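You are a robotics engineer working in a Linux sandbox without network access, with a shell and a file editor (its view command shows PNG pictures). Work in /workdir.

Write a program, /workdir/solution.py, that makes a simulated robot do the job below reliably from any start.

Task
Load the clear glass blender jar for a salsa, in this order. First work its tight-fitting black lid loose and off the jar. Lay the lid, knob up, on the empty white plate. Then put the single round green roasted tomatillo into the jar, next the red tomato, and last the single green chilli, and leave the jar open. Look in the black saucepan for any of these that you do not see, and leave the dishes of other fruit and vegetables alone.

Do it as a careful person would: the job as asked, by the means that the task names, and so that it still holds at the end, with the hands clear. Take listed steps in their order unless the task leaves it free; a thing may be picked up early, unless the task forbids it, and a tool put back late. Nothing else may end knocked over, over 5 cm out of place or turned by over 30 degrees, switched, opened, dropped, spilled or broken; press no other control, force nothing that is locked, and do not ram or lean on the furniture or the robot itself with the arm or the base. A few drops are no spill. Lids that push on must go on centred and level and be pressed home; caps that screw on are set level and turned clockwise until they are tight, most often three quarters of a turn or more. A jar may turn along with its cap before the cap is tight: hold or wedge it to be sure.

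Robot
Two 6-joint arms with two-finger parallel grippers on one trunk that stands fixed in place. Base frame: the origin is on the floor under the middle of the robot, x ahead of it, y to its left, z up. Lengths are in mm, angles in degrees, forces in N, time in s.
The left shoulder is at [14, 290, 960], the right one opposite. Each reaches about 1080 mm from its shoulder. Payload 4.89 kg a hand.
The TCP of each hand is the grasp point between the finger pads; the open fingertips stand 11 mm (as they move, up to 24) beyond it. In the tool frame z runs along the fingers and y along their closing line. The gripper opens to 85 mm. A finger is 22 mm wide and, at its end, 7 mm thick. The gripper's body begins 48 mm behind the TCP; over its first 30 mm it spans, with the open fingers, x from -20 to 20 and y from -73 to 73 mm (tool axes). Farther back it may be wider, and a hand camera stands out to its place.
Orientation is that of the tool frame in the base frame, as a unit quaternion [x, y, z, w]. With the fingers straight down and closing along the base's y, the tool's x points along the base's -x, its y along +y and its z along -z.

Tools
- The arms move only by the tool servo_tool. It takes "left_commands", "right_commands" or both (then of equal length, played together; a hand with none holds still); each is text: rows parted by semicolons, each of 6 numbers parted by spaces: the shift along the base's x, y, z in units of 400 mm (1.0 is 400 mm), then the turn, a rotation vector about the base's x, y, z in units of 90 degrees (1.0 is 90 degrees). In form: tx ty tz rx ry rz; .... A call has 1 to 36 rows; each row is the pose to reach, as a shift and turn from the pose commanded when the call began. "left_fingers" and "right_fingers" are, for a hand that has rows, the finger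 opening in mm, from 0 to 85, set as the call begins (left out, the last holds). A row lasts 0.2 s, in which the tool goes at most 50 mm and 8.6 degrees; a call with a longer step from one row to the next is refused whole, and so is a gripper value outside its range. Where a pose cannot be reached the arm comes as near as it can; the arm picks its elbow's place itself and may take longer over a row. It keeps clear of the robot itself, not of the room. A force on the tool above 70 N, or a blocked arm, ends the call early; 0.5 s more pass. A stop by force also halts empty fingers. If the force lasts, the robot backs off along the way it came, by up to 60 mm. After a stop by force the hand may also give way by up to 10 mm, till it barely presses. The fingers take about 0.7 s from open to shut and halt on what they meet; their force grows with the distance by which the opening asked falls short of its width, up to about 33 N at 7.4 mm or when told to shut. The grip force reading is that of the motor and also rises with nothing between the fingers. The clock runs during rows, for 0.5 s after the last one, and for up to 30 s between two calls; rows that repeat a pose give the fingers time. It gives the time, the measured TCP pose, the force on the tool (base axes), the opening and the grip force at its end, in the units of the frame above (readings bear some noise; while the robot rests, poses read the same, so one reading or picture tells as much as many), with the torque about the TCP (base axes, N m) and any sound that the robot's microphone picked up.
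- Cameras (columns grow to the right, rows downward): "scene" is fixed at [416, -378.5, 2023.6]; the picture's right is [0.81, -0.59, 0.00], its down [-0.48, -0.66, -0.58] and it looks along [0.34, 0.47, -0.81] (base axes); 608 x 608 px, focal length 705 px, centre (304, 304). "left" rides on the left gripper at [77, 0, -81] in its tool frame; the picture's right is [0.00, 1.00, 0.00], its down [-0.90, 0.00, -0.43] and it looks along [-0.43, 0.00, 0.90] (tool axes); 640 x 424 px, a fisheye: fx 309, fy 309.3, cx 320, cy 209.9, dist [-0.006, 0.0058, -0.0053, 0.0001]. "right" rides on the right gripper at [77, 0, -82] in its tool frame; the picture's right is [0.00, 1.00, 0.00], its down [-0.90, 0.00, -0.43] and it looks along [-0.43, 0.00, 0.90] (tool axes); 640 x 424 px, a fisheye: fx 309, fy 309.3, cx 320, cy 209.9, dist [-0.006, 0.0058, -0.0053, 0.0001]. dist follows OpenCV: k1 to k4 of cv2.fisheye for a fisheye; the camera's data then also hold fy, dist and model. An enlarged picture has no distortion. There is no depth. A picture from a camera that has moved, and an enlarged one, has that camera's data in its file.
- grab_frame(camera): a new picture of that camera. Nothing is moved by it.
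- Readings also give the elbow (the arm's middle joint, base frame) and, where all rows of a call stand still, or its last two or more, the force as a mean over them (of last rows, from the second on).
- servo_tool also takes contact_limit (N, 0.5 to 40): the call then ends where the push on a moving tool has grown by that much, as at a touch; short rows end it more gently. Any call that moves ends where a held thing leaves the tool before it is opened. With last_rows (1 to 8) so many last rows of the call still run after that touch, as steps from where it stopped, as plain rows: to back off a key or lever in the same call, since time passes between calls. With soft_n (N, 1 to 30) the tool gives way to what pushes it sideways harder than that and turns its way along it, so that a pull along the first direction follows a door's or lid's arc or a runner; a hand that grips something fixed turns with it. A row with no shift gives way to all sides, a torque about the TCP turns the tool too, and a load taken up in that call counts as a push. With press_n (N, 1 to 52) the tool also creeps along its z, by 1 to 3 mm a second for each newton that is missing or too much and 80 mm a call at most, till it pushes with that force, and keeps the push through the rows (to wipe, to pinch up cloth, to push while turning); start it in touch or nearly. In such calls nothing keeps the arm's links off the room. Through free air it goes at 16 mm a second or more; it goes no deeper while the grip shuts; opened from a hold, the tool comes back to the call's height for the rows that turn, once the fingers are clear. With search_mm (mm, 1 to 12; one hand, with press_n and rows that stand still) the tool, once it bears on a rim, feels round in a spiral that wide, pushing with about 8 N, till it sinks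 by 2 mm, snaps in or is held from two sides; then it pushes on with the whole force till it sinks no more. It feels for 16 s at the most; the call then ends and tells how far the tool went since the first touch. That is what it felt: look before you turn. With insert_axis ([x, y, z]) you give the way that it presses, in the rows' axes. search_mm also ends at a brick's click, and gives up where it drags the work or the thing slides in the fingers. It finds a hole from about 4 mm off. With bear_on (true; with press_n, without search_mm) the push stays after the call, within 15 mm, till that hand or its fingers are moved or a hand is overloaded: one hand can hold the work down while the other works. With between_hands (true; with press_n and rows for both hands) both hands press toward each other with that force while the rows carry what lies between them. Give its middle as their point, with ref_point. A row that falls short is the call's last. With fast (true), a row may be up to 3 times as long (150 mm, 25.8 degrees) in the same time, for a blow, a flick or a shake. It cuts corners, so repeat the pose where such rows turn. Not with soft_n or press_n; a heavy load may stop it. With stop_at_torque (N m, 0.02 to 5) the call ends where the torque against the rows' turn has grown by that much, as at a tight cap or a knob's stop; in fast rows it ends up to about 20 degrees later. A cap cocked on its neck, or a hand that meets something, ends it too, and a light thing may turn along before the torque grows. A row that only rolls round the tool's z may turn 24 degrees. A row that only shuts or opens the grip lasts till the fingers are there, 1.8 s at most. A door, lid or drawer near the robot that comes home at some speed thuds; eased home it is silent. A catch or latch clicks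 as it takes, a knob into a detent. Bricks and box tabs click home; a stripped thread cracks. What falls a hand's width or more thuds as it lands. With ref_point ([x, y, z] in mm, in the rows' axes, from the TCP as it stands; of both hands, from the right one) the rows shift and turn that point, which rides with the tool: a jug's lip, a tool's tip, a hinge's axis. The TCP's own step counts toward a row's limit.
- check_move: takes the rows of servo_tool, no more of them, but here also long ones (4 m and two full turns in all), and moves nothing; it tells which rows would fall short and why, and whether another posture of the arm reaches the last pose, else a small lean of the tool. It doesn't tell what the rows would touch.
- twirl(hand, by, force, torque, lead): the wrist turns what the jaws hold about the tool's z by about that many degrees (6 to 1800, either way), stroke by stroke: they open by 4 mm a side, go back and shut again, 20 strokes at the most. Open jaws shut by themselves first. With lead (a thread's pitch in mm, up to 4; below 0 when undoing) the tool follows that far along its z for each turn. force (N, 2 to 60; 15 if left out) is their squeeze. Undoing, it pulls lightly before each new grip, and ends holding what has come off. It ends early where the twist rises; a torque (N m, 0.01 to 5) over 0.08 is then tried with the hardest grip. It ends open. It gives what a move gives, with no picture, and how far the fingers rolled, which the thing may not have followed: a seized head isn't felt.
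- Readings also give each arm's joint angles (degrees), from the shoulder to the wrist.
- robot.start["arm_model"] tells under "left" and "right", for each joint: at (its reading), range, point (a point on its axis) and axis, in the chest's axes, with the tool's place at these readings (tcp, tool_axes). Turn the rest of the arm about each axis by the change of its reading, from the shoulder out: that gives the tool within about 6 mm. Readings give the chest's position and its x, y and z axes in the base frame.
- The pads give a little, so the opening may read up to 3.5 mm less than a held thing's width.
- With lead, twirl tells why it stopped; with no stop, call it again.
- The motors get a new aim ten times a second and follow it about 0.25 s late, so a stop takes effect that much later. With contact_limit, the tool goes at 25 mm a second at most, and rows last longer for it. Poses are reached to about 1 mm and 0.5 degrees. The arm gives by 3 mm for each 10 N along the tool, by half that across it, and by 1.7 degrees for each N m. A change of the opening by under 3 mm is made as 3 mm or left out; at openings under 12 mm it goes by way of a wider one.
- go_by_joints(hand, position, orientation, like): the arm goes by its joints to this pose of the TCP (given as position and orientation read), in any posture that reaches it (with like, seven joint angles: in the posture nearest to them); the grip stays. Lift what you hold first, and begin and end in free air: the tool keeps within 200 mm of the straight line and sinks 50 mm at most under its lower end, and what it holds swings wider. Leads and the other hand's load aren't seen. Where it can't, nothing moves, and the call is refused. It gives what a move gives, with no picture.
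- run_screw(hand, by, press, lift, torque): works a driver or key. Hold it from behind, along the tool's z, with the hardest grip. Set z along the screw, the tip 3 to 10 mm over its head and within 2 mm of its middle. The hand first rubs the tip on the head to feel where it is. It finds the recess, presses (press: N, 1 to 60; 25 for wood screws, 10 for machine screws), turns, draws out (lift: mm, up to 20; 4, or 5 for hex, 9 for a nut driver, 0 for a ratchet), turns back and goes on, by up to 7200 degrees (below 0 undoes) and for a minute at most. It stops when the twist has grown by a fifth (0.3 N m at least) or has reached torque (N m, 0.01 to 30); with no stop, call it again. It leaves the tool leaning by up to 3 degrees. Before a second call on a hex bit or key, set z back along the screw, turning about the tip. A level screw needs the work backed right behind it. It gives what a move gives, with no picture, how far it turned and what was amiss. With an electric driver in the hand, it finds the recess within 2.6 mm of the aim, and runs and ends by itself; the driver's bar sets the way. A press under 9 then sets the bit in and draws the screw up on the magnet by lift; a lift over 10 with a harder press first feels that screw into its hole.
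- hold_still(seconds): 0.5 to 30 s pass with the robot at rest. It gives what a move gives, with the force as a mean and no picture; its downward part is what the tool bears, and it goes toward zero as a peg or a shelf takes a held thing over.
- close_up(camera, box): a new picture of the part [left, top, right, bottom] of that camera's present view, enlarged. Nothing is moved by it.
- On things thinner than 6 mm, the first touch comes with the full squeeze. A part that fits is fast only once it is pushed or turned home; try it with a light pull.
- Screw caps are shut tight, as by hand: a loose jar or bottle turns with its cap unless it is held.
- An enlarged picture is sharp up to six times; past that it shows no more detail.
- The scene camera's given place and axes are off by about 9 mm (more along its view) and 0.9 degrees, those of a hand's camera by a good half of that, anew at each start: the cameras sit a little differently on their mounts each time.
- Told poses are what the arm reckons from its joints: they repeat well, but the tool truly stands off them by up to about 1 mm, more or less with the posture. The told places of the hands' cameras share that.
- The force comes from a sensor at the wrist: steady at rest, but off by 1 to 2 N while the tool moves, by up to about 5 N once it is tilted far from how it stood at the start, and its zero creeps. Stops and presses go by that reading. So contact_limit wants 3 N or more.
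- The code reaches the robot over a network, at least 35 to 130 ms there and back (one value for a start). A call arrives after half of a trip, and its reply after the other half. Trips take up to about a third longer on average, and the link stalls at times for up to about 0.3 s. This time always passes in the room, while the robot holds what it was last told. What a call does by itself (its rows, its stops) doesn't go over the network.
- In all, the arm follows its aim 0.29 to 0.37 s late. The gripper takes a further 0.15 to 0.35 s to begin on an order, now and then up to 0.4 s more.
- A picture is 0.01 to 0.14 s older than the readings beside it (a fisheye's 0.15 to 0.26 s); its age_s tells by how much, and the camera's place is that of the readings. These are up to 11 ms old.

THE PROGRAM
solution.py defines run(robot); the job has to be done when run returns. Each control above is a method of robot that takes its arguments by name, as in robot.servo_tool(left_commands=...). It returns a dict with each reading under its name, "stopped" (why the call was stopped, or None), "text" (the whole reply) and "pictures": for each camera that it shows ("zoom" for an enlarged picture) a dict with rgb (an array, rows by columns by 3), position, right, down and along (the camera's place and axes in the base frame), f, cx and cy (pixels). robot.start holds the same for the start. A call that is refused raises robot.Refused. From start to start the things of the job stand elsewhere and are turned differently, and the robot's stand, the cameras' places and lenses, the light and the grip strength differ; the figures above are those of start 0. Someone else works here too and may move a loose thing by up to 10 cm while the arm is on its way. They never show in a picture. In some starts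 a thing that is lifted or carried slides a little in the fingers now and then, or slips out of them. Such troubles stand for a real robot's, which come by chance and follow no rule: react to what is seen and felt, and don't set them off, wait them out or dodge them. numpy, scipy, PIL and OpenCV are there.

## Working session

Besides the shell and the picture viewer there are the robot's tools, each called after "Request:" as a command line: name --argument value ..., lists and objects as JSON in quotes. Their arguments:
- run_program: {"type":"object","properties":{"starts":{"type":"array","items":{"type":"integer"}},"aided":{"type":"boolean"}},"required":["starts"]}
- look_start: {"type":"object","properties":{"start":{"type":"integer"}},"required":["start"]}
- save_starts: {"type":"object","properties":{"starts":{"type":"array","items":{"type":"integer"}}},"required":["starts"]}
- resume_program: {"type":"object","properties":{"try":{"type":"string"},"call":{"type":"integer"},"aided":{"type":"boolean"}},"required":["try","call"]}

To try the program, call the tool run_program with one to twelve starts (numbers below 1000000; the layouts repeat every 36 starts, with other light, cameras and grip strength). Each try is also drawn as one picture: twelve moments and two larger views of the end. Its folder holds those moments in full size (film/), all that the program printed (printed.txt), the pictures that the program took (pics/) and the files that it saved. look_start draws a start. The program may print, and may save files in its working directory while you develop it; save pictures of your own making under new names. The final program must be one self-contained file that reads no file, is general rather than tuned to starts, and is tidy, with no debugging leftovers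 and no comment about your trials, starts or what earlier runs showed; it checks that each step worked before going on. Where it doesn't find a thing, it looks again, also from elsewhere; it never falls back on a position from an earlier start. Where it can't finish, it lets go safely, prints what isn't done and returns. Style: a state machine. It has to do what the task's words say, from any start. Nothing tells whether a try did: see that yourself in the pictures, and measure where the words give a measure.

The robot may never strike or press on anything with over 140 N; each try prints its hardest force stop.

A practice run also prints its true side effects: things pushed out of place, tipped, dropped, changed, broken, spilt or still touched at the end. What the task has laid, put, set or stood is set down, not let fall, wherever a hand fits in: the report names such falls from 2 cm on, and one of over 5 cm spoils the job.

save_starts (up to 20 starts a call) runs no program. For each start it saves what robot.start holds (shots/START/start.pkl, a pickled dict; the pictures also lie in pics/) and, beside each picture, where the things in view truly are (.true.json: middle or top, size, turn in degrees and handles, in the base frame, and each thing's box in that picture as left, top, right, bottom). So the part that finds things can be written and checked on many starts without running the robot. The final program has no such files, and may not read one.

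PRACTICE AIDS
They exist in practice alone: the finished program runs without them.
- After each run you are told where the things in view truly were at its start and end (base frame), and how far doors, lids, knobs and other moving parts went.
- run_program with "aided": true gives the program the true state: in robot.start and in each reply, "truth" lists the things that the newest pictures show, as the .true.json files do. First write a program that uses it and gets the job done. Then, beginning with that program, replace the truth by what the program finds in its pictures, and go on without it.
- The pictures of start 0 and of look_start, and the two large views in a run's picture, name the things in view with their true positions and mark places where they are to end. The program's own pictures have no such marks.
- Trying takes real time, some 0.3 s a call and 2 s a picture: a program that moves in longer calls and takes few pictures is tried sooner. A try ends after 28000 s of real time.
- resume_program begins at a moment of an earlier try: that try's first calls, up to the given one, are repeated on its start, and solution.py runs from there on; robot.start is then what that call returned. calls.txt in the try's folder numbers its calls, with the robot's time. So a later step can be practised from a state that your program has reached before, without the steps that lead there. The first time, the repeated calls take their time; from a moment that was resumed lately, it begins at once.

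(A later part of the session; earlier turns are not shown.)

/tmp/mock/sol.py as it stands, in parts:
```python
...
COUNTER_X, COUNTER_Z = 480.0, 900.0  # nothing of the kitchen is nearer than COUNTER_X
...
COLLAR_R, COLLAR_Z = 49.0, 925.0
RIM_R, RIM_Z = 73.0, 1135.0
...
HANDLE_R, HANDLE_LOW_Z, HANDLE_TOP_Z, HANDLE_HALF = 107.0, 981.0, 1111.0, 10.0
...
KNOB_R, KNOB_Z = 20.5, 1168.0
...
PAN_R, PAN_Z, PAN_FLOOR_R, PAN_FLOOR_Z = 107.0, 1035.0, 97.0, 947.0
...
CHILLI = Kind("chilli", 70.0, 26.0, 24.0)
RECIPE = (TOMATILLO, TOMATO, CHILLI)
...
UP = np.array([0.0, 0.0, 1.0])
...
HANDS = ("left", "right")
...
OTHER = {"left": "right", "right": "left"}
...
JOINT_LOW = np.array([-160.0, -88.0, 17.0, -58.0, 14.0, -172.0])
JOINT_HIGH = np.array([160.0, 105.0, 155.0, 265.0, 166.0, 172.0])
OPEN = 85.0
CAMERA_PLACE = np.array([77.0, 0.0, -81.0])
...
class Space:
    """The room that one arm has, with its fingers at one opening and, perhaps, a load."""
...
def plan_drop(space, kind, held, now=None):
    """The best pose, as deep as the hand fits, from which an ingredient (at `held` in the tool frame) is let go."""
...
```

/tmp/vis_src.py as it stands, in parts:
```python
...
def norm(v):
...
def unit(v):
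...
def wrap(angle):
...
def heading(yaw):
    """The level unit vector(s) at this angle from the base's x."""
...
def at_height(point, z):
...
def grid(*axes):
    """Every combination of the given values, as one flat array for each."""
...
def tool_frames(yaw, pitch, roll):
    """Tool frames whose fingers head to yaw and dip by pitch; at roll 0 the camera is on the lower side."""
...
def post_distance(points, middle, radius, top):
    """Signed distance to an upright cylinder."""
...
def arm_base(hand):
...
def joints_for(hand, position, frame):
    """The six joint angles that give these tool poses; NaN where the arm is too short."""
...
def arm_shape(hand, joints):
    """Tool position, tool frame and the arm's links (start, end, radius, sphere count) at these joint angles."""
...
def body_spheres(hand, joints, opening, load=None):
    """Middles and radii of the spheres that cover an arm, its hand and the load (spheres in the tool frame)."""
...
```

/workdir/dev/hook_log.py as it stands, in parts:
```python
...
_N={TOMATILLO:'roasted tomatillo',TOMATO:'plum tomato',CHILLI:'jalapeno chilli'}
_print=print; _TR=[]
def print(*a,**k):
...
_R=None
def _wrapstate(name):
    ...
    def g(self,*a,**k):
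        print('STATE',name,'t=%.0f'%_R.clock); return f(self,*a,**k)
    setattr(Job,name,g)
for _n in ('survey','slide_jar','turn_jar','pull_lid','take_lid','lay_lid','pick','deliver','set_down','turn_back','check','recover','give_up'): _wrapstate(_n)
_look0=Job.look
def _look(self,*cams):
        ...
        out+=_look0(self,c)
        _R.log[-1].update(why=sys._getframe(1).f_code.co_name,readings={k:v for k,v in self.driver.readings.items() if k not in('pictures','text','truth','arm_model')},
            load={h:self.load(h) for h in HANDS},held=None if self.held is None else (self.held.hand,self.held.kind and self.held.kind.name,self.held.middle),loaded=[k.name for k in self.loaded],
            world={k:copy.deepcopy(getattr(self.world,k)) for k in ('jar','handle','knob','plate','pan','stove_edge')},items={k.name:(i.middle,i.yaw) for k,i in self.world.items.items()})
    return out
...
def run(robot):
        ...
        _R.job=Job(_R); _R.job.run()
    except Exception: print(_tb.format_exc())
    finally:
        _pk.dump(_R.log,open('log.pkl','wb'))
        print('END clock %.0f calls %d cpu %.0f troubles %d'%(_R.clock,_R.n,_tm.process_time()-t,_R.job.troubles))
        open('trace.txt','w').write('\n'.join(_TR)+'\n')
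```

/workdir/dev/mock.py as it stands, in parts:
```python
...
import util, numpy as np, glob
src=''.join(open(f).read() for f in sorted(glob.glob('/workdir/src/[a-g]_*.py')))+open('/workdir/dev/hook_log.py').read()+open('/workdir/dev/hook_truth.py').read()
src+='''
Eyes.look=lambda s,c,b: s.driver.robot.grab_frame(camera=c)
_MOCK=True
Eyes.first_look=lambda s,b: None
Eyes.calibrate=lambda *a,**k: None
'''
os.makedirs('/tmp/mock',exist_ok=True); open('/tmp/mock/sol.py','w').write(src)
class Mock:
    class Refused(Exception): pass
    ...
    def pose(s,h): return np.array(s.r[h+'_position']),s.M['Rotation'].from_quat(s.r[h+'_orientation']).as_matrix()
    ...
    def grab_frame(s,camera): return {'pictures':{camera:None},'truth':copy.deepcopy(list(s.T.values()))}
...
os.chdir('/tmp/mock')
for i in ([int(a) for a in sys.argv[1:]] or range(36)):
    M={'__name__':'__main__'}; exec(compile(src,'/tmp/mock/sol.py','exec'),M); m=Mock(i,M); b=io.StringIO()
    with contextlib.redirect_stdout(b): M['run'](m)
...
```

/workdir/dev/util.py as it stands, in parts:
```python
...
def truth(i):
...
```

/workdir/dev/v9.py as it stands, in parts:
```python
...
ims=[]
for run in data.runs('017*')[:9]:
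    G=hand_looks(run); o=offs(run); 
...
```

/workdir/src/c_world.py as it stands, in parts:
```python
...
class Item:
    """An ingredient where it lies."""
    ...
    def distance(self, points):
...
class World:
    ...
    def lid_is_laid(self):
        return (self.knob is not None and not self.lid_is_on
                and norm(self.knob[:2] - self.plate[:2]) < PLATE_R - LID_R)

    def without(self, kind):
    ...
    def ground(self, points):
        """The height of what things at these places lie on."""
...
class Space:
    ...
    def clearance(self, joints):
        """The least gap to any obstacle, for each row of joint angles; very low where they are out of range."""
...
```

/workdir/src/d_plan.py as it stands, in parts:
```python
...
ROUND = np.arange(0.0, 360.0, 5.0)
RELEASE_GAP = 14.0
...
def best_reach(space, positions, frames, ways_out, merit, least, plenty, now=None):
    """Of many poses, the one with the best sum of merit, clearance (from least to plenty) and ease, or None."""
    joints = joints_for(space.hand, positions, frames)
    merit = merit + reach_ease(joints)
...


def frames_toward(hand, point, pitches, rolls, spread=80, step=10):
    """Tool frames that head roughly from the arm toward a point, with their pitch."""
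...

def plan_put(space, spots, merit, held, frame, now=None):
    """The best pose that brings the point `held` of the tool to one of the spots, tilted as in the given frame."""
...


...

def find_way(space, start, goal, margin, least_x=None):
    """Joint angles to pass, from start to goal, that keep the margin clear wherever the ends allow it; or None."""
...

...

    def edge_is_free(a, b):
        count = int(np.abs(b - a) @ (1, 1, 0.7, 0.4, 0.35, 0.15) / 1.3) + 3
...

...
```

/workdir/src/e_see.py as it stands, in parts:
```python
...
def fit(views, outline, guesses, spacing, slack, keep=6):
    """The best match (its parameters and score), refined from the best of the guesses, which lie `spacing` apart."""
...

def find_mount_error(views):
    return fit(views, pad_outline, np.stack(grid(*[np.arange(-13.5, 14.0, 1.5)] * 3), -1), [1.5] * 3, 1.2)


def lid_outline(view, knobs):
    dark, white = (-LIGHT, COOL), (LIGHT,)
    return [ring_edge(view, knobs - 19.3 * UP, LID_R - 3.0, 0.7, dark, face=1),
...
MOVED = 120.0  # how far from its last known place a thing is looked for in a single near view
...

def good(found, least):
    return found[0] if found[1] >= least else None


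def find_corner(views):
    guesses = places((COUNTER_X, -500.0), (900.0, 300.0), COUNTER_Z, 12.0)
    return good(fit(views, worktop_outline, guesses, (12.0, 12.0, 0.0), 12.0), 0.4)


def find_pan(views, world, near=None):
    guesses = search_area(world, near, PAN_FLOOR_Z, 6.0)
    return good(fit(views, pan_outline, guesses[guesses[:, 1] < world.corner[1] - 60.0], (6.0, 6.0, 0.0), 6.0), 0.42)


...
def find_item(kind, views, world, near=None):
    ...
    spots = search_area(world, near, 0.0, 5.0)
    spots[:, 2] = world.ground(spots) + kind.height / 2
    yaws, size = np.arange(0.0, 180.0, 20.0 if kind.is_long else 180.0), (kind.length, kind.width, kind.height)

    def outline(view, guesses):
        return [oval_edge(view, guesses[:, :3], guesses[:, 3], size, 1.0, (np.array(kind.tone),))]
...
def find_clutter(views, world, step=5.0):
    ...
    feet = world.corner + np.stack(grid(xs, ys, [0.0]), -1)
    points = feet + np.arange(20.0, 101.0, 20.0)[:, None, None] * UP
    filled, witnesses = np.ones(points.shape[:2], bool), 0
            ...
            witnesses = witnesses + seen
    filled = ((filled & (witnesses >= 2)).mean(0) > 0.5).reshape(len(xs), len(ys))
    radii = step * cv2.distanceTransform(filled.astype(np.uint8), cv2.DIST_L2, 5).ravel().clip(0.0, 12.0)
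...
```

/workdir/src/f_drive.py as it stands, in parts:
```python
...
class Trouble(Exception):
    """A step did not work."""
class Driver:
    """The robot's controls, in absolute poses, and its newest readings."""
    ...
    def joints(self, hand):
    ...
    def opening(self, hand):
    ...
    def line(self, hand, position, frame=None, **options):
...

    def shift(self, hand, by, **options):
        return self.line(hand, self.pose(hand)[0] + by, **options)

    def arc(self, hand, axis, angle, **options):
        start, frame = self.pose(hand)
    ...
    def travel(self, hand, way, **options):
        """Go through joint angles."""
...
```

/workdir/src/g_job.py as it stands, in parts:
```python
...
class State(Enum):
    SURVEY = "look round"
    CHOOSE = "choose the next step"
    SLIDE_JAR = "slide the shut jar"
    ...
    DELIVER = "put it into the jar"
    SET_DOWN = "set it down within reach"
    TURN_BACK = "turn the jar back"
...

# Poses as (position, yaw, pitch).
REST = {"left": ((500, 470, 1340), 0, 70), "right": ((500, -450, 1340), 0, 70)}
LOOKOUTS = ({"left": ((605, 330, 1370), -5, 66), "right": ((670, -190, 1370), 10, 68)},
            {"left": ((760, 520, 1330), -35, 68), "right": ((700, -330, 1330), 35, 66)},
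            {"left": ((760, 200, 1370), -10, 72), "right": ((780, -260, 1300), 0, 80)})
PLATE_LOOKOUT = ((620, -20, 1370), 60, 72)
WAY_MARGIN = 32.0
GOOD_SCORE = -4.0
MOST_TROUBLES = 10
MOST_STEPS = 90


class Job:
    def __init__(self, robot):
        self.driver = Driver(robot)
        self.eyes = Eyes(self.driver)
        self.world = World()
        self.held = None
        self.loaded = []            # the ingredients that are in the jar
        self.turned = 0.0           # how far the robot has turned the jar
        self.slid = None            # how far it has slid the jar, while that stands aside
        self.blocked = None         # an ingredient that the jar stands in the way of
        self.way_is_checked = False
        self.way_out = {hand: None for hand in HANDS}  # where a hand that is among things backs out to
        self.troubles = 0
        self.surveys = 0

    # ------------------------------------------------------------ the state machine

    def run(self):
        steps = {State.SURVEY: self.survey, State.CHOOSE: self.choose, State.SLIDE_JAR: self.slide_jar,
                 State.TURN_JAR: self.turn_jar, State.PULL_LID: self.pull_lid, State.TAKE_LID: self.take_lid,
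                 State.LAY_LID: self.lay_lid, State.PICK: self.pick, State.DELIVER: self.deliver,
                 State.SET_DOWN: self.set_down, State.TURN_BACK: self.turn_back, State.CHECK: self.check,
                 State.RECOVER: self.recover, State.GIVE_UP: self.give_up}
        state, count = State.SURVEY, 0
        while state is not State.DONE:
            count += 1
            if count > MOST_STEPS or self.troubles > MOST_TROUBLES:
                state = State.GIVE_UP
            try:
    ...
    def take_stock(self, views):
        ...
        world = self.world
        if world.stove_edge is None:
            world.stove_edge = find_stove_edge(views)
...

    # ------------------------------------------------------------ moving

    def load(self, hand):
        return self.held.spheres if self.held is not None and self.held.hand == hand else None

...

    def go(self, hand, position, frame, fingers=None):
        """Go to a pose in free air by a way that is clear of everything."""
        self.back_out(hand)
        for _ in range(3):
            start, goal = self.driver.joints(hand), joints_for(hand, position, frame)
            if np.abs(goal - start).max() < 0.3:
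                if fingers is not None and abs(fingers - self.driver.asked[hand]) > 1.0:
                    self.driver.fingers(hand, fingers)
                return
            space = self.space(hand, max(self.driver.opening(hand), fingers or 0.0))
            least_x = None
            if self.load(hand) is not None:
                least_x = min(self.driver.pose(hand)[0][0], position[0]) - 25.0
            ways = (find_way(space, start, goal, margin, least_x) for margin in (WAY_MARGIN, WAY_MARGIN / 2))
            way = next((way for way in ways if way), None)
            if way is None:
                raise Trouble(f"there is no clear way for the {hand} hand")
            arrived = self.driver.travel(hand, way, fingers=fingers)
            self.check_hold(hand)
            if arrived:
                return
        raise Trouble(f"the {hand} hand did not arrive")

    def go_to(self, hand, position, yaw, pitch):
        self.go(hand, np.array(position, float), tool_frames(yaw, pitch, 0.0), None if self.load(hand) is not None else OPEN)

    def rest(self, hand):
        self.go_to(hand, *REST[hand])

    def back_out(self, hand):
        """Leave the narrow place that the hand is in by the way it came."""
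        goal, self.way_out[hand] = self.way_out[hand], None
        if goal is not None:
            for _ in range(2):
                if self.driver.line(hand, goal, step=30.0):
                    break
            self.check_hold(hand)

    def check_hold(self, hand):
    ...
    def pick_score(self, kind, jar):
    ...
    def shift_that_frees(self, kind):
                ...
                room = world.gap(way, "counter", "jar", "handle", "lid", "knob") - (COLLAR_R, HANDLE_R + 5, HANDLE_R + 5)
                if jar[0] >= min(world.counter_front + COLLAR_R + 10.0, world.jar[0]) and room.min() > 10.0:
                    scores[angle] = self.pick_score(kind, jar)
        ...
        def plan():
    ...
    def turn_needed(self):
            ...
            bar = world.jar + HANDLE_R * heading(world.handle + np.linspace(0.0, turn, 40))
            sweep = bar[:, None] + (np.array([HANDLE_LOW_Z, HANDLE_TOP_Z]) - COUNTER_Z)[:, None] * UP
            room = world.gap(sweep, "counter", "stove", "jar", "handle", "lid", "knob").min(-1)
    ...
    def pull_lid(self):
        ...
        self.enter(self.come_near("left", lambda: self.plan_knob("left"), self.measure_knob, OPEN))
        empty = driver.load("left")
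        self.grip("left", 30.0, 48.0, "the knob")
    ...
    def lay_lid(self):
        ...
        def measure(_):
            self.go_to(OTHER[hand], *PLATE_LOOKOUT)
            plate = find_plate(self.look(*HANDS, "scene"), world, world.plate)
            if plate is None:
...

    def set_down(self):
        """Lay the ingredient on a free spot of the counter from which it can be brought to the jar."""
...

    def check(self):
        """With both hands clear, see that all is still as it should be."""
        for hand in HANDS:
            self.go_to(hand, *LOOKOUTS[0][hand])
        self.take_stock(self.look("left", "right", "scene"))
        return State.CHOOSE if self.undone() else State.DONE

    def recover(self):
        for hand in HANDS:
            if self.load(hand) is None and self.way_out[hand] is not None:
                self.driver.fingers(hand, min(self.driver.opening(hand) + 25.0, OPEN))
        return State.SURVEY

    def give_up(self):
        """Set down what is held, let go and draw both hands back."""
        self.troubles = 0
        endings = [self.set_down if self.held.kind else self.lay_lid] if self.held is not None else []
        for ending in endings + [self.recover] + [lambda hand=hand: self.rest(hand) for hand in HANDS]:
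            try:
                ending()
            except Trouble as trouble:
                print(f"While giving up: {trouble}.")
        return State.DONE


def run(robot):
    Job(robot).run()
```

View /workdir/view/a.png

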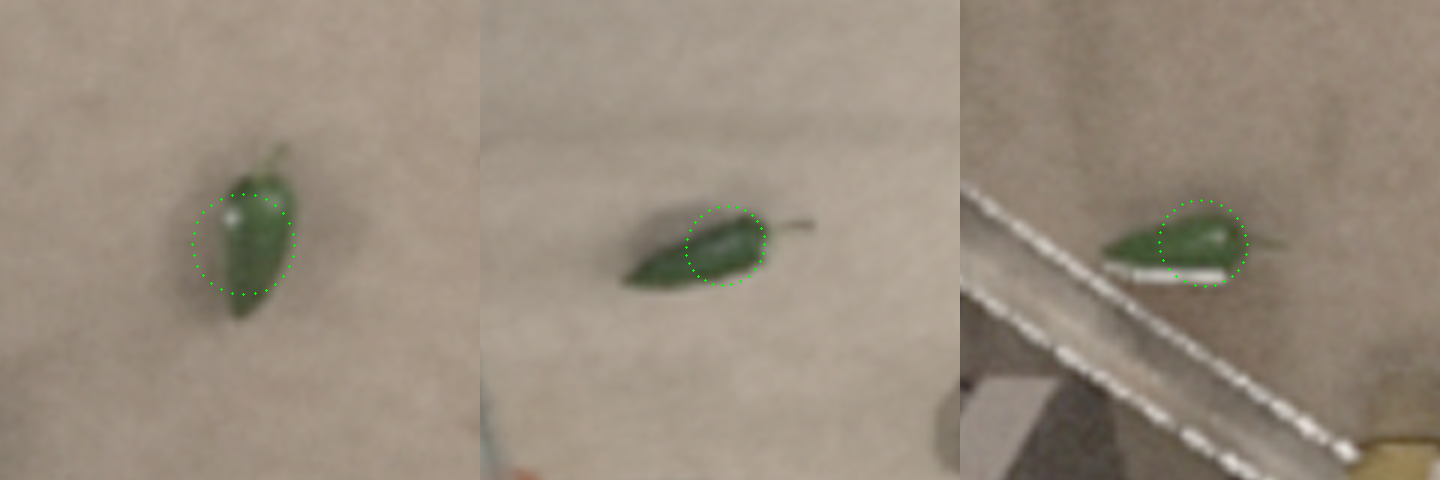

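```bash
cd /workdir && python - <<'E'
p='src/e_see.py'; s=open(p).read()
s=s.replace('''    spots[:, 2] = world.ground(spots) + kind.height / 2
    yaws, size''','''    spots[:, 2] = world.ground(spots) + kind.height / 2
    for other in world.without(kind).items.values():
        spots = spots[other.distance(spots) > 0.4 * kind.width]
    yaws, size''')
s=s.replace('''def find_mount_error(views):
    return fit(views, pad_outline, np.stack(grid(*[np.arange(-13.5, 14.0, 1.5)] * 3), -1), [1.5] * 3, 1.2)


''','')
s=s.replace('''def find_corner(views):''','''def find_mount_error(views):
    guesses = np.stack(grid(*[np.arange(-13.5, 14.0, 1.5)] * 3), -1)
    return good(fit(views, pad_outline, guesses, (1.5, 1.5, 1.5), 1.2), 0.15)


def find_corner(views):''')
s=s.replace('''def good(found, least):
    return found[0] if found[1] >= least else None
''','''def good(found, least):
    return found[0] if found[1] >= least else None


def find_again(find, views, world, before):
    """Look for a thing about its last known place, and then everywhere."""
    place = None if before is None else find(views, world, before)
    return find(views, world) if place is None else place
''')
open(p,'w').write(s)

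p='src/d_plan.py'; s=open(p).read()
s=s.replace('''def plan_put(''','''def plan_look(space, aim, cameras, merit, now=None):
    """The best pose that has the hand's camera at one of these places and the aim in the clear part of its picture."""
    frames, _ = frames_toward(space.hand, aim, np.arange(10, 101, 6), [0, 180], 90, 15)
    index, place = (a.astype(int) for a in grid(np.arange(len(frames)), np.arange(len(cameras))))
    frames, cameras = frames[index], cameras[place]
    right, down, along = CAMERA_AXES @ np.einsum("ni,nij->jn", unit(aim - cameras), frames)
    keep = (along > 0.0) & (np.abs(right) < 0.17) & (-0.4 < down) & (down < 0.33)
    positions = cameras - frames @ CAMERA_PLACE
    return best_reach(space, positions[keep], frames[keep], np.zeros(3), merit[place][keep], 16.0, 30.0, now)


def plan_peek(space, now=None):
    """A pose from which the camera looks down through the jar's mouth."""
    jar = space.world.jar
    height, short = grid([110, 140, 170, 200], [0, 20, 40, 60])
    cameras = (at_height(jar, RIM_Z) + height[:, None] * UP
               + short[:, None] * unit((arm_base(space.hand) - jar) * (1, 1, 0)))
    return plan_look(space, at_height(jar, COLLAR_Z), cameras, -0.15 * short - 0.03 * height, now)


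def plan_search(space, aim, now=None):
    """A pose from which the camera looks at a spot on the worktop as steeply as it can, past the jar."""
    height, angle, aside = grid([300, 400], ROUND[::6], [0, 120, 240, 360])
    cameras = aim + height[:, None] * UP + aside[:, None] * heading(angle)
    sight = aim + np.linspace(0.1, 0.9, 12)[:, None, None] * (cameras - aim)
    clear = post_distance(sight, space.world.jar, RIM_R, KNOB_Z).min(0) > 0.0
    return plan_look(space, aim, cameras[clear], -0.05 * aside[clear], now)


def plan_put(''')
old=s[s.index("def find_way"):s.index("    def edge_is_free")]
new='''def find_way(start, goal, rules, least_x=None):
    """Joint angles to pass from start to goal, or None.

    Each rule is (space, margin, slope): the way keeps the margin clear in that space, except near an end that has
    less, from where the clearance must grow by the slope.
    """
    hand, ends = rules[0][0].hand, np.array([start, goal])
    end_places = arm_shape(hand, ends)[0]
    ends = np.clip(ends, JOINT_LOW, JOINT_HIGH)
    end_rooms = [space.clearance(ends) for space, _, _ in rules]

    def is_free(joints):
        positions = arm_shape(hand, joints)[0]
        free = np.ones(len(joints), bool) if least_x is None else positions[:, 0] >= least_x
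        for (space, margin, slope), room in zip(rules, end_rooms):
            eased = room - 1.5 + slope * norm(positions[free, None] - end_places)
            free[free] = space.clearance(joints[free]) >= np.minimum(margin, eased.min(-1))
        return free

'''
s=s.replace(old,new)
a=s.index("    def edge_is_free"); s=s[:a]+s[a:].replace("space.hand","hand")
open(p,'w').write(s)

p='src/f_drive.py'; s=open(p).read()
s=s.replace('''    def load(self, hand):
        """The downward force on the hand at rest."""''','''    def picture(self, hand):
        return self.robot.grab_frame(camera=hand)["pictures"][hand]

    def weigh(self, hand):
        """The downward force on the hand at rest."""''')
s=s.replace('''    def shift(self, hand, by, **options):
        return self.line(hand, self.pose(hand)[0] + by, **options)

''','')
open(p,'w').write(s)

p='src/g_job.py'; s=open(p).read()
def sub(a,b,new):
    global s
    i=s.index(a); j=s.index(b,i); s=s[:i]+new+s[j:]
def rep(a,b,n=1):
    global s
    assert s.count(a)>=1,a
    s=s.replace(a,b)
rep('''    SURVEY = "look round"
''','''    CALIBRATE = "calibrate the cameras"
    SURVEY = "look round"
''')
rep('''    SET_DOWN = "set''','''    PEEK = "look into the jar"
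    SET_DOWN = "set''')
sub("# Poses as (position","    # ------------------------------------------------------------ moving",'''# Poses as (position, yaw, pitch).
REST = {"left": ((500, 470, 1340), 0, 70), "right": ((500, -450, 1340), 0, 70)}
LOOKOUTS = ({"left": ((760, 520, 1330), -35, 68), "right": ((700, -330, 1330), 35, 66)},
            {"left": ((605, 330, 1370), -5, 66), "right": ((670, -190, 1370), 10, 68)})
PLATE_LOOKOUT = ((620, -20, 1370), 60, 72)
WAY_MARGIN = 32.0
GOOD_SCORE = -4.0
MOST_TROUBLES = 12
MOST_STEPS = 110


class Job:
    def __init__(self, robot):
        self.driver = Driver(robot)
        self.mount_errors = {}      # how far each hand's camera sits off its told place
        self.world = World()
        self.held = None
        self.loaded = []            # the ingredients that are in the jar
        self.released = None        # the ingredient that was let go in the jar's mouth, till it is seen again
        self.turned = 0.0           # how far the robot has turned the jar
        self.slid = None            # how far it has slid the jar, while that stands aside
        self.blocked = None         # an ingredient that the jar stands in the way of
        self.way_is_checked = False
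        self.way_out = {hand: None for hand in HANDS}  # where a hand that is among things backs out to
        self.troubles = Counter()

    # ------------------------------------------------------------ the state machine

    def run(self):
        steps = {State.CALIBRATE: self.calibrate, State.SURVEY: self.survey, State.CHOOSE: self.choose,
                 State.SLIDE_JAR: self.slide_jar, State.TURN_JAR: self.turn_jar, State.PULL_LID: self.pull_lid,
                 State.TAKE_LID: self.take_lid, State.LAY_LID: self.lay_lid, State.TURN_BACK: self.turn_back,
                 State.PICK: self.pick, State.DELIVER: self.deliver, State.PEEK: self.peek,
                 State.SET_DOWN: self.set_down, State.CHECK: self.check, State.RECOVER: self.recover,
                 State.GIVE_UP: self.give_up}
        state, count = State.CALIBRATE, 0
        while state is not State.DONE:
            count += 1
            if count > MOST_STEPS or sum(self.troubles.values()) > MOST_TROUBLES:
                state = State.GIVE_UP
            try:
                state = steps[state]()
            except Trouble as trouble:
                print(f"Could not {state.value}: {trouble}.")
                self.troubles[state] += 1
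                state = State.RECOVER
        print("Not done: " + "; ".join(self.undone()) + "." if self.undone() else "The jar is loaded and open.")

    def undone(self):
        lid = [] if self.world.lid_is_laid else ["the lid is not on the plate"]
        jar = ["the jar is not turned back"] if abs(self.turned) > 25.0 else []
        return lid + [f"the {kind.name} is not in the jar" for kind in self.remaining()] + jar

    def remaining(self):
        return [kind for kind in RECIPE if kind not in self.loaded]

    def choose(self):
        world = self.world
        if self.held is not None:
            if self.held.kind is None:
                return State.LAY_LID
            return State.SET_DOWN if world.lid_is_on else State.DELIVER
        if world.lid_is_on:
            if not self.way_is_checked:
                self.way_is_checked = True
                self.blocked = next((k for k in world.items if self.pick_score(k, world.jar) < GOOD_SCORE), None)
            if (self.blocked is None) != (self.slid is None):
                return State.SLIDE_JAR
            if self.blocked is not None:
                return State.PICK
            return State.TURN_JAR if self.turn_needed() else State.PULL_LID
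        if not world.lid_is_laid:
            return State.TAKE_LID
        if abs(self.turned) > 10.0 and self.troubles[State.TURN_BACK] < (2 if self.remaining() else 4):
            return State.TURN_BACK
        return State.PICK if self.remaining() else State.CHECK

    # ------------------------------------------------------------ looking

    def bodies(self):
        return {hand: body_spheres(hand, self.driver.joints(hand), self.driver.opening(hand), self.load(hand))
                for hand in HANDS}

    def look(self, *hands):
        views = [View(self.driver.picture(hand), self.mount_errors[hand]) for hand in hands]
        for view in views:
            for middles, radii in self.bodies().values():
                view.hide(middles, radii + 4.0)
        return views

    def calibrate(self):
        """Find how each camera sits on its hand, from where it shows the open fingers."""
        views = {hand: [] for hand in HANDS}
        for lookout in LOOKOUTS[::-1]:
            for hand in HANDS:
                self.go_to(hand, *lookout[hand])
                views[hand].append(View(self.driver.picture(hand), np.zeros(3)))
        errors = {hand: find_mount_error(views[hand]) for hand in HANDS}
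        if any(error is None for error in errors.values()):
            raise Trouble("the fingers are not in sight")
        self.mount_errors = errors
        return State.SURVEY

    def free_hands(self):
        return [hand for hand in HANDS if self.load(hand) is None]

    def survey(self):
        """Find everything, from further places as long as something is missing."""
        world, views = self.world, []
        for lookout in LOOKOUTS:
            for hand in self.free_hands():
                self.go_to(hand, *lookout[hand])
            views += self.look(*self.free_hands())
        missing = self.take_stock(views)
        for aim in self.hiding_places():
            if missing:
                views += self.look_from(lambda hand: plan_search(self.space(hand), aim, self.driver.joints(hand)))
                missing = self.take_stock(views)
        if self.released is not None and missing == [self.released.name]:
            self.loaded.append(self.released)
        elif missing:
            raise Trouble("did not find the " + ", the ".join(missing))
        self.released = None
        return State.CHOOSE

    def hiding_places(self):
        """The inside of the saucepan and the counter round the jar."""
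        world = self.world
        if world.jar is None:
            return []
        return ([] if world.pan is None else [world.pan]) + list(world.jar + 110.0 * heading(np.array([50.0, -50.0])))

    def look_from(self, plan):
        """Look with the free hand that can best take the planned pose; gives the view in a list, if there is one."""
        reaches = [reach for reach in map(plan, self.free_hands()) if reach is not None]
        if not reaches:
            return []
        hand = max(reaches, key=lambda reach: reach.score).hand
        self.rest(OTHER[hand])
        reach = plan(hand)
        if reach is None:
            return []
        self.go(hand, reach.position, reach.frame, OPEN)
        return self.look(hand)

    def take_stock(self, views):
        """Bring the world up to date from views of the whole place; gives the names of what is missing."""
        world = self.world
        if world.corner is None:
            world.corner = find_corner(views)
        if world.corner is None:
            return ["counter"]
        found = {}
        for name, find in (("pan", find_pan), ("plate", find_plate), ("knob", find_knob), ("jar", find_jar)):
            if name == "jar" and world.lid_is_on:
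                found[name] = at_height(world.knob, COUNTER_Z)
            elif name != "knob" or self.held is None or self.held.kind is not None:
                found[name] = find_again(find, views, world, getattr(world, name))
            if found.get(name) is not None:
                setattr(world, name, found[name])
        missing = [name for name, place in found.items() if place is None]
        if "jar" in missing:
            return missing
        world.handle = find_handle(views, world)
        if world.handle is None and world.lid_is_on:
            missing.append("handle")
        if not world.clutter:
            world.clutter = find_clutter(views, world)
        world.items = {}
        for kind in self.remaining()[::-1]:
            if self.held is None or self.held.kind != kind:
                item = find_item(kind, views, world)
                if item is None:
                    missing.append(kind.name)
                else:
                    world.items[kind] = item
        return missing

    def measure_knob(self, hand):
        """Measure the knob from near by; gives how far it is from where it was thought to be."""
        world = self.world
        knob = find_knob(self.look(hand), world, world.knob)
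        if knob is None:
            raise Trouble("the knob is not in sight")
        shift, world.knob = knob - world.knob, knob
        if world.lid_is_on:
            world.jar = at_height(knob, COUNTER_Z)
        return shift

    def measure_jar(self, hand):
        world, views = self.world, self.look(hand)
        jar = find_jar(views, world, world.jar)
        if jar is None:
            raise Trouble("the jar is not in sight")
        shift, world.jar = jar - world.jar, jar
        return shift

    def measure_handle(self, hand):
        world, views = self.world, self.look(hand)
        before = world.jar + HANDLE_R * heading(world.handle)
        jar = find_jar(views, world, world.jar)
        if jar is None:
            raise Trouble("the jar is not in sight")
        if norm(jar - world.jar) > 12.0:
            world.jar, world.knob = jar, at_height(jar, KNOB_Z)
        handle = find_handle(views, world)
        if handle is None:
            raise Trouble("the handle is not in sight")
        world.handle = handle
        return world.jar + HANDLE_R * heading(world.handle) - before

    def measure_item(self, hand, kind):
        """Gives None if the plan no longer holds although the ingredient may be in its place."""
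        world, before = self.world, self.world.items[kind]
        views, has_changed = self.look(hand), False
        if norm(before.middle[:2] - world.pan[:2]) < PAN_R:
            pan = find_pan(views, world, world.pan)
            if pan is not None:
                has_changed, world.pan = norm(pan - world.pan) > 5.0, pan
        item = find_item(kind, views, world, before.middle)
        if item is None:
            raise Trouble(f"the {kind.name} is not in sight")
        world.items[kind] = item
        has_changed |= kind.is_long and abs(wrap(2.0 * (item.yaw - before.yaw))) > 24.0
        return None if has_changed else item.middle - before.middle

''')
sub("    def go(self, hand","    def rest(self",'''    def go(self, hand, position, frame, fingers=None):
        """Go to a pose in free air by a way that is clear of everything."""
        self.back_out(hand)
        goal = joints_for(hand, position, frame)
        if not np.isfinite(goal).all():
            raise Trouble(f"the {hand} arm is too short")
        for _ in range(3):
            if np.abs(goal - self.driver.joints(hand)).max() < 0.3:
                if fingers is not None and abs(fingers - self.driver.asked[hand]) > 1.0:
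                    self.driver.fingers(hand, fingers)
                return
            way = self.way_to(hand, goal, max(self.driver.opening(hand), fingers or 0.0))
            arrived = self.driver.travel(hand, way, fingers=fingers)
            self.check_hold(hand)
            if arrived:
                return
        raise Trouble(f"the {hand} hand did not arrive")

    def way_to(self, hand, goal, opening):
        """A way that, if it can, also keeps off wherever the jar might have been moved to. Loads stay over the top."""
        start, space, least_x = self.driver.joints(hand), self.space(hand, opening), None
        if self.load(hand) is not None:
            least_x = arm_shape(hand, np.array([start, goal]))[0][:, 0].min() - 25.0
        choices = [[(space, WAY_MARGIN, 0.12)], [(space, WAY_MARGIN / 2, 0.12)]]
        if self.world.jar is not None:
            zone = World(clutter=[(self.world.jar, RIM_R + MOVED, RIM_Z)])
            choices.insert(0, choices[0] + [(replace(space, world=zone, other=None), 0.0, 0.4)])
        for rules in choices:
            way = find_way(start, goal, rules, least_x)
            if way is not None:
                return way
        raise Trouble(f"there is no clear way for the {hand} hand")

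    def go_to(self, hand, position, yaw, pitch):
        fingers = OPEN if self.load(hand) is None else None
        self.go(hand, np.array(position, float), tool_frames(yaw, pitch, 0.0), fingers)

''')
rep("world.counter_front","world.corner[0]"); rep("world.stove_edge","world.corner[1]")
rep("(np.array([HANDLE_LOW_Z, HANDLE_TOP_Z]) - COUNTER_Z)[:, None]","(np.array(HANDLE_CORNERS)[1:3, 1:] - COUNTER_Z)")
rep('driver.load("left")','driver.weigh("left")')
rep('self.look(*HANDS, "scene")','self.look(*HANDS)')
sub('''        self.held = None
        self.driver.fingers(hand, held.width + RELEASE_GAP)''','    def set_down(self)','''        self.held, self.released = None, kind
        self.driver.fingers(hand, held.width + RELEASE_GAP)
        self.back_out(hand)
        return State.PEEK

    def peek(self):
        """See whether the next ingredient of the recipe lies in the jar."""
        world, kind = self.world, self.remaining()[0]
        for _ in range(2):
            views = self.look_from(lambda hand: plan_peek(self.space(hand, OPEN), self.driver.joints(hand)))
            jar = find_jar(views, world, world.jar) if views else None
            if jar is None:
                break
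            shift, world.jar = jar - world.jar, jar
            if norm(shift) < 25.0:
                if is_in_jar(kind, views[0], world):
                    self.loaded.append(kind)
                    self.released = None
                    return State.CHOOSE
                break
        return State.SURVEY

''')
sub("    def check(self)","def run(robot)",'''    def check(self):
        """With both hands clear, see that the lid still lies on the plate."""
        self.survey()
        return State.DONE if self.world.lid_is_laid else State.CHOOSE

    def let_go(self):
        for hand in self.free_hands():
            if self.way_out[hand] is not None:
                self.driver.fingers(hand, min(self.driver.opening(hand) + 25.0, OPEN))
                self.back_out(hand)

    def recover(self):
        self.let_go()
        if not self.mount_errors:
            return State.CALIBRATE
        is_lost = self.held is None and self.remaining() and self.remaining()[0] not in self.world.items
        return State.PEEK if is_lost and self.world.lid_is_laid else State.SURVEY

    def give_up(self):
        """Set down what is held, let go and draw both hands back."""
        endings = [self.set_down if self.held.kind else self.lay_lid] if self.held is not None else []
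        for ending in endings + [self.let_go] + [lambda hand=hand: self.rest(hand) for hand in HANDS]:
            try:
                ending()
            except Trouble as trouble:
                print(f"While giving up: {trouble}.")
        return State.DONE


''')
open(p,'w').write(s)

p='src/c_world.py'; s=open(p).read()
rep('''        return (self.knob is not None and not self.lid_is_on
''','''        return (self.knob is not None and self.plate is not None and not self.lid_is_on
''')
open(p,'w').write(s)

p='dev/hook_log.py'; s=open(p).read()
rep("('survey','slide_jar'","('calibrate','peek','survey','slide_jar'")
rep("'stove_edge')","'corner','clutter')")
rep("except Exception: print(_tb.format_exc())","except Exception: _TR.append(_tb.format_exc()); _print(*_tb.format_exc().splitlines()[-4:],sep=' ~ ')")
rep("_R.job.troubles))","sum(_R.job.troubles.values())))")
rep("why=sys._getframe(1).f_code.co_name,","why=sys._getframe(1).f_code.co_name,state=_R.state,errors=dict(self.mount_errors),")
rep("print('STATE',name,'t=%.0f'%_R.clock);","print('STATE',name,'t=%.0f'%_R.clock); _R.state=name;")
rep("def run(robot):",'''_good=good; _SC=[]
def good(found,least):
    _SC.append(found[1]); return _good(found,least)
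def _truth_of(name,a):
    T=_R.truth
    try:
        if name=='find_knob': return np.array(T['blender lid']['handles'][0])
        if name=='find_plate': return np.array(T['enamel plate']['centre'])
        if name=='find_jar': return np.array(T['blender jar']['handles'][0])-106.7*heading(T['blender jar']['yaw'])
        if name=='find_pan': return np.array(T['saucepan']['centre'])-85.2*heading(T['saucepan']['yaw'])
        if name=='find_handle': return T['blender jar']['yaw']
        if name=='find_item': return np.array(T[_N[a[0]]]['centre'])
    except KeyError: pass
def _wrapfind(name):
    f=globals()[name]
    def g(*a):
        _SC.clear(); r=f(*a); t=_truth_of(name,a); x=r.middle if isinstance(r,Item) else r; e=''
        if x is not None and t is not None:
            e=wrap(x-t) if name=='find_handle' else norm((x-t)[:2]); e='err %.0f%s'%(e,' BIG' if abs(e)>13 else '')
        print('  SEE',name,a[0].name if isinstance(a[0],Kind) else '',x if x is None else np.round(x,1),'yaw %.0f'%r.yaw if isinstance(r,Item) else '',*np.round(_SC,2),e); return r
    globals()[name]=g
for _n in ('find_mount_error','find_corner','find_pan','find_plate','find_jar','find_knob','find_handle','find_item','is_in_jar'): _wrapfind(_n)
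def run(robot):''')
open(p,'w').write(s)

open('dev/hook_truth.py','w').write('''

# ======================= DEV: truth instead of vision (mock only) =======================
def _c(n): return np.array(_R.truth[n]['centre'],float) if n in _R.truth else None
def _jar():
    t=_R.truth['blender jar']; h=np.array(t['handles'][0],float); return at_height(h-106.7*heading(t['yaw']),COUNTER_Z),t['yaw']
_OFF=[]
def _off():
    if not _OFF: _OFF.append(np.round((_c('plum tomato')-[851,-205,972])/50)*50)
    return _OFF[0]
class View:
    def __init__(s,*a): pass
    def hide(s,*a): pass
def find_mount_error(views): return np.zeros(3)
def find_corner(views): return np.array([648,-35,900.])+_off()
def find_pan(views,world,near=None): return np.array([850.5,-241,947.])+_off()
def find_plate(views,world,near=None): return at_height(_c('enamel plate'),COUNTER_Z)
def find_knob(views,world,near=None): return np.array(_R.truth['blender lid']['handles'][0],float)
def find_jar(views,world,near=None): return _jar()[0]
def find_handle(views,world,near=None): return _jar()[1]
def find_item(kind,views,world,near=None):
    return Item(kind,_c(_N[kind]),_R.truth[_N[kind]]['yaw']) if _N[kind] in _R.truth and not is_in_jar(kind,0,0) else None
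def is_in_jar(kind,views,world): return norm((_c(_N[kind])-_jar()[0])[:2])<60
def find_clutter(views,world):
    p=_R.start['pictures']['scene']; im=p['rgb'].astype(float)+4
    r,g,b=im[...,0],im[...,1],im[...,2]
    m=((r>1.9*g)&(g>1.25*b)&(r>70)).astype(int)
    X,Y=np.meshgrid(np.arange(1060,1150,4.)+_off()[0],np.arange(-100,600,4.)); sc=0
    for z in np.linspace(920,1170,12):
        for dx,dy in ((0,0),(20,0),(-20,0),(0,20),(0,-20)):
            d=np.stack([X+dx,Y+dy,X*0+z],-1)-p['position']; zz=d@p['along']
            uv=np.stack([p['cx']+p['f']*(d@p['right'])/zz,p['cy']+p['f']*(d@p['down'])/zz],-1).round().astype(int)
            ok=(uv>=0).all(-1)&(uv<608).all(-1); uv=uv.clip(0,607)
            sc=sc+m[uv[...,1],uv[...,0]]*ok
    w=sc>=sc.max()-1; ob=np.array([X[w].mean(),Y[w].mean()])
    if sc.max()<5: ob=np.array([1100,400])+_off()[:2]
    return [(ob,45,1200),(ob+[-45,10],25,1200),(ob+[65,-150],42,1200),(ob+[110,-200],40,1200),(ob+[60,130],35,1200),(ob+[20,230],50,1200)]
''')
p='dev/mock.py'; s=open(p).read()
sub("Eyes.look=","'''\nos.makedirs","_MOCK=True\n")
open(p,'w').write(s)
E
(timeout 550 python dev/mock.py $(seq 0 2 35) > /tmp/o0 2>&1 & timeout 550 python dev/mock.py $(seq 1 2 35) > /tmp/o1 2>&1; wait); cat /tmp/o0 /tmp/o1 | sed 's/calibrate survey //; s/pick deliver peek/PDP/g; s/The jar is loaded and open. . END//' | paste - - | cut -c1-330
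```

```text
0 turn_jar turn_jar pull_lid lay_lid turn_back turn_back PDP survey pick deliver set_down PDP PDP check survey	     /  clock 305 calls 160 cpu 9 troubles 0
2 turn_jar pull_lid lay_lid turn_back PDP PDP PDP check survey	     /  clock 200 calls 111 cpu 17 troubles 0
4 turn_jar pull_lid lay_lid turn_back PDP PDP PDP check survey	     /  clock 217 calls 113 cpu 12 troubles 0
6 turn_jar pull_lid lay_lid turn_back pick deliver set_down PDP pick deliver set_down PDP pick deliver recover survey deliver recover survey deliver recover survey deliver recover survey deliver recover survey deliver	     / Could not put it into the jar: there is no clear way for the left hand. / Could not put it into the jar: 
8 pull_lid lay_lid PDP PDP PDP check survey	     /  clock 173 calls 94 cpu 13 troubles 0
10 slide_jar pull_lid lay_lid PDP PDP PDP check survey	     /  clock 168 calls 94 cpu 17 troubles 0
12 pull_lid lay_lid PDP PDP PDP check survey	     /  clock 170 calls 93 cpu 7 troubles 0
14 turn_jar pull_lid lay_lid turn_back PDP PDP PDP check survey	     /  clock 206 calls 111 cpu 17 troubles 0
16 turn_jar turn_jar pull_lid lay_lid turn_back turn_back PDP PDP PDP check survey	     /  clock 241 calls 128 cpu 13 troubles 0
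18 pull_lid lay_lid PDP PDP PDP check survey	     /  clock 170 calls 93 cpu 14 troubles 0
20 slide_jar turn_jar pull_lid lay_lid turn_back PDP PDP pick recover survey pick recover survey pick recover survey pick recover survey pick recover survey pick recover survey pick recover survey pick recover survey p	     / Could not pick an ingredient up: the left hand cannot reach it. / Could not pick an ingredient up: the l
22 slide_jar pick set_down slide_jar pull_lid lay_lid PDP PDP PDP check survey	     /  clock 230 calls 127 cpu 17 troubles 0
24 turn_jar pull_lid lay_lid turn_back PDP PDP PDP check survey	     /  clock 212 calls 111 cpu 15 troubles 0
26 turn_jar pull_lid lay_lid turn_back PDP PDP PDP check survey	     /  clock 221 calls 114 cpu 8 troubles 0
28 turn_jar pull_lid lay_lid turn_back PDP PDP PDP check survey	     /  clock 207 calls 111 cpu 15 troubles 0
30 turn_jar pull_lid lay_lid turn_back PDP PDP PDP check survey	     /  clock 204 calls 111 cpu 14 troubles 0
32 turn_jar pull_lid lay_lid turn_back PDP PDP PDP check survey	     /  clock 210 calls 111 cpu 16 troubles 0
34 turn_jar pull_lid lay_lid turn_back PDP PDP PDP check survey	     /  clock 213 calls 112 cpu 9 troubles 0
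1 pull_lid lay_lid PDP PDP PDP check survey	     /  clock 162 calls 92 cpu 16 troubles 0
3 slide_jar pick set_down slide_jar pull_lid lay_lid PDP PDP PDP check survey	     /  clock 256 calls 130 cpu 9 troubles 0
5 pull_lid lay_lid PDP PDP PDP check survey	     /  clock 171 calls 94 cpu 13 troubles 0
7 pull_lid lay_lid PDP PDP PDP check survey	     /  clock 165 calls 93 cpu 17 troubles 0
9 pull_lid lay_lid PDP PDP PDP check survey	     /  clock 170 calls 94 cpu 11 troubles 0
11 slide_jar pick set_down slide_jar pull_lid lay_lid PDP PDP PDP check survey	     /  clock 233 calls 127 cpu 17 troubles 0
13 turn_jar pull_lid lay_lid turn_back PDP PDP PDP check survey	     /  clock 215 calls 111 cpu 14 troubles 0
15 turn_jar pull_lid lay_lid turn_back PDP PDP PDP check survey	     /  clock 204 calls 111 cpu 17 troubles 0
17 slide_jar pick set_down slide_jar turn_jar pull_lid lay_lid turn_back PDP PDP PDP check survey	     /  clock 274 calls 145 cpu 17 troubles 0
19 turn_jar pull_lid lay_lid turn_back PDP PDP PDP check survey	     /  clock 209 calls 112 cpu 22 troubles 0
21 turn_jar pull_lid lay_lid turn_back PDP PDP PDP check survey	     /  clock 207 calls 111 cpu 13 troubles 0
23 turn_jar pull_lid lay_lid turn_back PDP PDP PDP check survey	     /  clock 207 calls 111 cpu 16 troubles 0
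25 pull_lid lay_lid PDP PDP PDP check survey	     /  clock 167 calls 93 cpu 17 troubles 0
27 slide_jar pick set_down slide_jar turn_jar pull_lid lay_lid turn_back PDP PDP PDP check survey	     /  clock 264 calls 144 cpu 21 troubles 0
29 pull_lid lay_lid PDP PDP PDP check survey	     /  clock 174 calls 95 cpu 16 troubles 0
31 pull_lid lay_lid PDP PDP PDP check survey	     /  clock 170 calls 95 cpu 11 troubles 0
33 pull_lid lay_lid PDP PDP PDP check survey	     /  clock 171 calls 94 cpu 10 troubles 0
35 pull_lid lay_lid PDP survey PDP survey PDP check survey	     /  clock 251 calls 126 cpu 8 troubles 0
```

```bash
cd /workdir && cat > dev/dbg.py <<'E'
"""exec me: dbg(start, state, nth) runs the mock up to the nth entry of that state and returns (M, job)"""
import sys; _a=sys.argv; sys.argv=['x']
_s=open('/workdir/dev/mock.py').read(); exec(_s[:_s.index('for i in ([int')]); sys.argv=_a
class Stop(BaseException): pass
def dbg(i,state,nth=1,edit=None):
    M={'__name__':'__main__'}; exec(compile(src,'/tmp/mock/sol.py','exec'),M); m=Mock(i,M); f=getattr(M['Job'],state); c=[0]
    if edit: edit(m)
    def g(self):
        c[0]+=1
        if c[0]==nth: raise Stop
        return f(self)
    setattr(M['Job'],state,g)
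    try:
        with contextlib.redirect_stdout(io.StringIO()): M['run'](m)
    except Stop: pass
    setattr(M['Job'],state,f); globals().update({k:v for k,v in M.items() if not k.startswith('__')})
    return M['_R'].job
np.set_printoptions(precision=1,suppress=True,linewidth=200)
E
cat > /tmp/t.py <<'E'
exec(open('/workdir/dev/dbg.py').read())
j=dbg(6,'deliver',5); w=j.world; h=j.held.hand
print(w.jar,w.handle,w.clutter,j.driver.pose(h),j.driver.joints(h))
r=plan_drop(j.space(h),j.held.kind,j.held.middle,j.driver.joints(h)); print(r, joints_for(h,r.before,r.frame))
sp=j.space(h); print(sp.clearance(np.array([j.driver.joints(h),joints_for(h,r.before,r.frame)])))
print(find_way(j.driver.joints(h),joints_for(h,r.before,r.frame),[(sp,16,0.12)]))
j=dbg(20,'slide_jar',1); w=j.world; print(w.jar,w.handle,w.items[CHILLI],w.clutter,w.corner,j.pick_score(CHILLI,w.jar),j.pick_score(CHILLI,w.jar+[-300,0,0]))
for s in (0,35):
    j=dbg(s,'peek',1); print(j.world.jar,[plan_peek(Space(j.world,h,OPEN)) for h in HANDS])
E
python /tmp/t.py
```

```text
[979.3 182.3 900. ] -11.99967925356654 [(array([1187.7,  338.3]), 45, 1200), (array([1142.7,  348.3]), 25, 1200), (array([1252.7,  188.3]), 42, 1200), (array([1297.7,  138.3]), 40, 1200), (array([1247.7,  468.3]), 35, 1200), (array([1207.7,  568.3]), 50, 1200)] (array([ 949.5,  352.9, 1014.5]), array([[ 0. , -1. ,  0.1],
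       [-0.9, -0. , -0.3],
       [ 0.3, -0.1, -0.9]])) [-9.7 60.6 19.1 82.1 70.1 81.8]
Reach(hand='left', position=array([ 971.4,  186.7, 1142.1]), frame=array([[ 0.5, -0.7,  0.5],
       [-0.6, -0.7, -0.3],
       [ 0.6, -0.2, -0.8]]), way_out=array([ 0.,  0., 57.]), score=np.float64(13.383236445255557)) [  2.   50.4  24.2 108.8  73.6 142.5]
[37.9 49.5]
[array([-9.7, 60.6, 19.1, 82.1, 70.1, 81.8]), array([ -7.1,  34.9,  50.6, 117.2,  68.7, 134.5]), array([  2. ,  50.4,  24.2, 108.8,  73.6, 142.5])]
[828.  62. 900.] -29.0 Item(kind=Kind(name='chilli', length=66.0, width=26.0, height=24.0, reds=(-0.7, -0.13), yellows=(0.1, 0.7), tone=(-6.0, 8.0, -2.0)), middle=array([1013.,  237.,  911.]), yaw=-44.0) [(array([1092.1,  278.7]), 45, 1200), (array([1047.1,  288.7]), 25, 1200), (array([1157.1,  128.7]), 42, 1200), (array([1202.1,   78.7]), 40, 1200), (array([1152.1,  408.7]), 35, 1200), (array([1112.1,  508.7]), 50, 1200)] [648. -85. 900.] -inf -inf
[1022.   99.  900.] [Reach(hand='left', position=array([ 994.8,  104.5, 1193.7]), frame=array([[ 0.5, -0.6,  0.6],
       [-0.4, -0.8, -0.4],
       [ 0.8,  0. , -0.6]]), way_out=array([0., 0., 0.]), score=np.float64(16.452612615095543)), None]
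[983.4 103.6 900. ] [Reach(hand='left', position=array([ 965.4,  109.4, 1193. ]), frame=array([[ 0.6, -0.6,  0.6],
       [-0.4, -0.8, -0.4],
       [ 0.7, -0. , -0.7]]), way_out=array([0., 0., 0.]), score=np.float64(21.9)), None]
```

```bash
cd /workdir && python - <<'E'
def edit(p,*pairs):
    s=open(p).read()
    for a,b in pairs:
        assert a in s,a
        s=s.replace(a,b)
    open(p,'w').write(s)
open('dev/ed.py','w').write('''def edit(p,*pairs):
    p='/workdir/'+p; s=open(p).read()
    for a,b in pairs:
        assert s.count(a)==1,(s.count(a),a)
        s=s.replace(a,b)
    open(p,'w').write(s)
def between(p,a,b,new):
    p='/workdir/'+p; s=open(p).read(); i=s.index(a); j=len(s) if b is None else s.index(b,i)
    open(p,'w').write(s[:i]+new+s[j:])
''')
edit('src/g_job.py',
("least_x = arm_shape(hand, np.array([start, goal]))[0][:, 0].min() - 25.0","least_x = min(self.world.corner[0] + 60.0, arm_shape(hand, np.array([start, goal]))[0][:, 0].min() - 25.0)"),
('''        reaches = [reach for reach in map(plan, self.free_hands()) if reach is not None]
''','''        reaches = (plan(Space(self.world, hand, OPEN), self.driver.joints(hand)) for hand in self.free_hands())
        reaches = [reach for reach in reaches if reach is not None]
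'''),
('''        reach = plan(hand)
        if reach is None:
            return []''','''        reach = plan(self.space(hand, OPEN), self.driver.joints(hand))
        if reach is None:
            return []'''),
("self.look_from(lambda hand: plan_search(self.space(hand), aim, self.driver.joints(hand)))","self.look_from(lambda space, now: plan_search(space, aim, now))"),
("self.look_from(lambda hand: plan_peek(self.space(hand, OPEN), self.driver.joints(hand)))","self.look_from(plan_peek)"))
edit('src/e_see.py',("np.arange(20.0, 101.0, 20.0)[:, None, None]","np.array([8.0, 22.0, 40.0, 65.0, 95.0])[:, None, None]"),(".mean(0) > 0.5)",".mean(0) > 0.7)"))
edit('dev/hook_truth.py',("(ob+[-45,10],25,1200),",""))
E
sed -i "s/data.runs('017\*')\[:9\]/data.runs('017*')/" dev/v9.py; python dev/v9.py
```

```text
017_start108 | 12 | [] |   -3    3 (0.58) X0.40 + - X0.50 |   -5    2 (0.65) - + - + |  -10    2 (0.75) + + + +
017_start109 | 4 | [] |   -1    2 (0.62) - + - + |   -2   -0 (0.68) - + - + |    3   -3 (0.75) - + + +
017_start110 | 7 | [] |   -1   -3 (0.58) - + - + |   -3   -3 (0.64) - + - + |    2   -6 (0.73) + + + -
017_start111 | 10 | [] |    9   -2 (0.57) - + - + |    6    4 (0.61) - + - + |    8    8 (0.77) - + + +
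017_start115 | 8 | [] |    3    9 (0.61) + + - + |    4    1 (0.63) - + - + |    0    7 (0.74) + - + +
017_start118 | 8 | [] |   -2    1 (0.56) - + X0.46 + |   -4    0 (0.66) - + - + |   -3    8 (0.74) - + + -
017_start119 | 5 | [] |    6   -2 (0.61) - + - + |    3    3 (0.63) - + - + |   14    6 (0.76) + + + +
017_start123 | 9 | [] |   -8    2 (0.57) - + - + |   -9   -2 (0.68) - + - + |   -1    6 (0.80) + + + -
017_start126 | 9 | [] |    2   -3 (0.62) - + - + |    1   -2 (0.64) - + - + |    5   10 (0.76) + - + +
017_start127 | 7 | [] |    1  -10 (0.62) - + - X0.43 |    2   -7 (0.62) - + - + |    4    4 (0.78) + - + +
017_start135 | 7 | [] |    2    1 (0.60) - + - + |    2   -2 (0.60) - + - + |    2   -6 (0.78) - + + +
017_start137 | 7 | [] |    5   -1 (0.58) - + - + |    1   -1 (0.62) - + - + |   -1   -7 (0.75) + - + +
```

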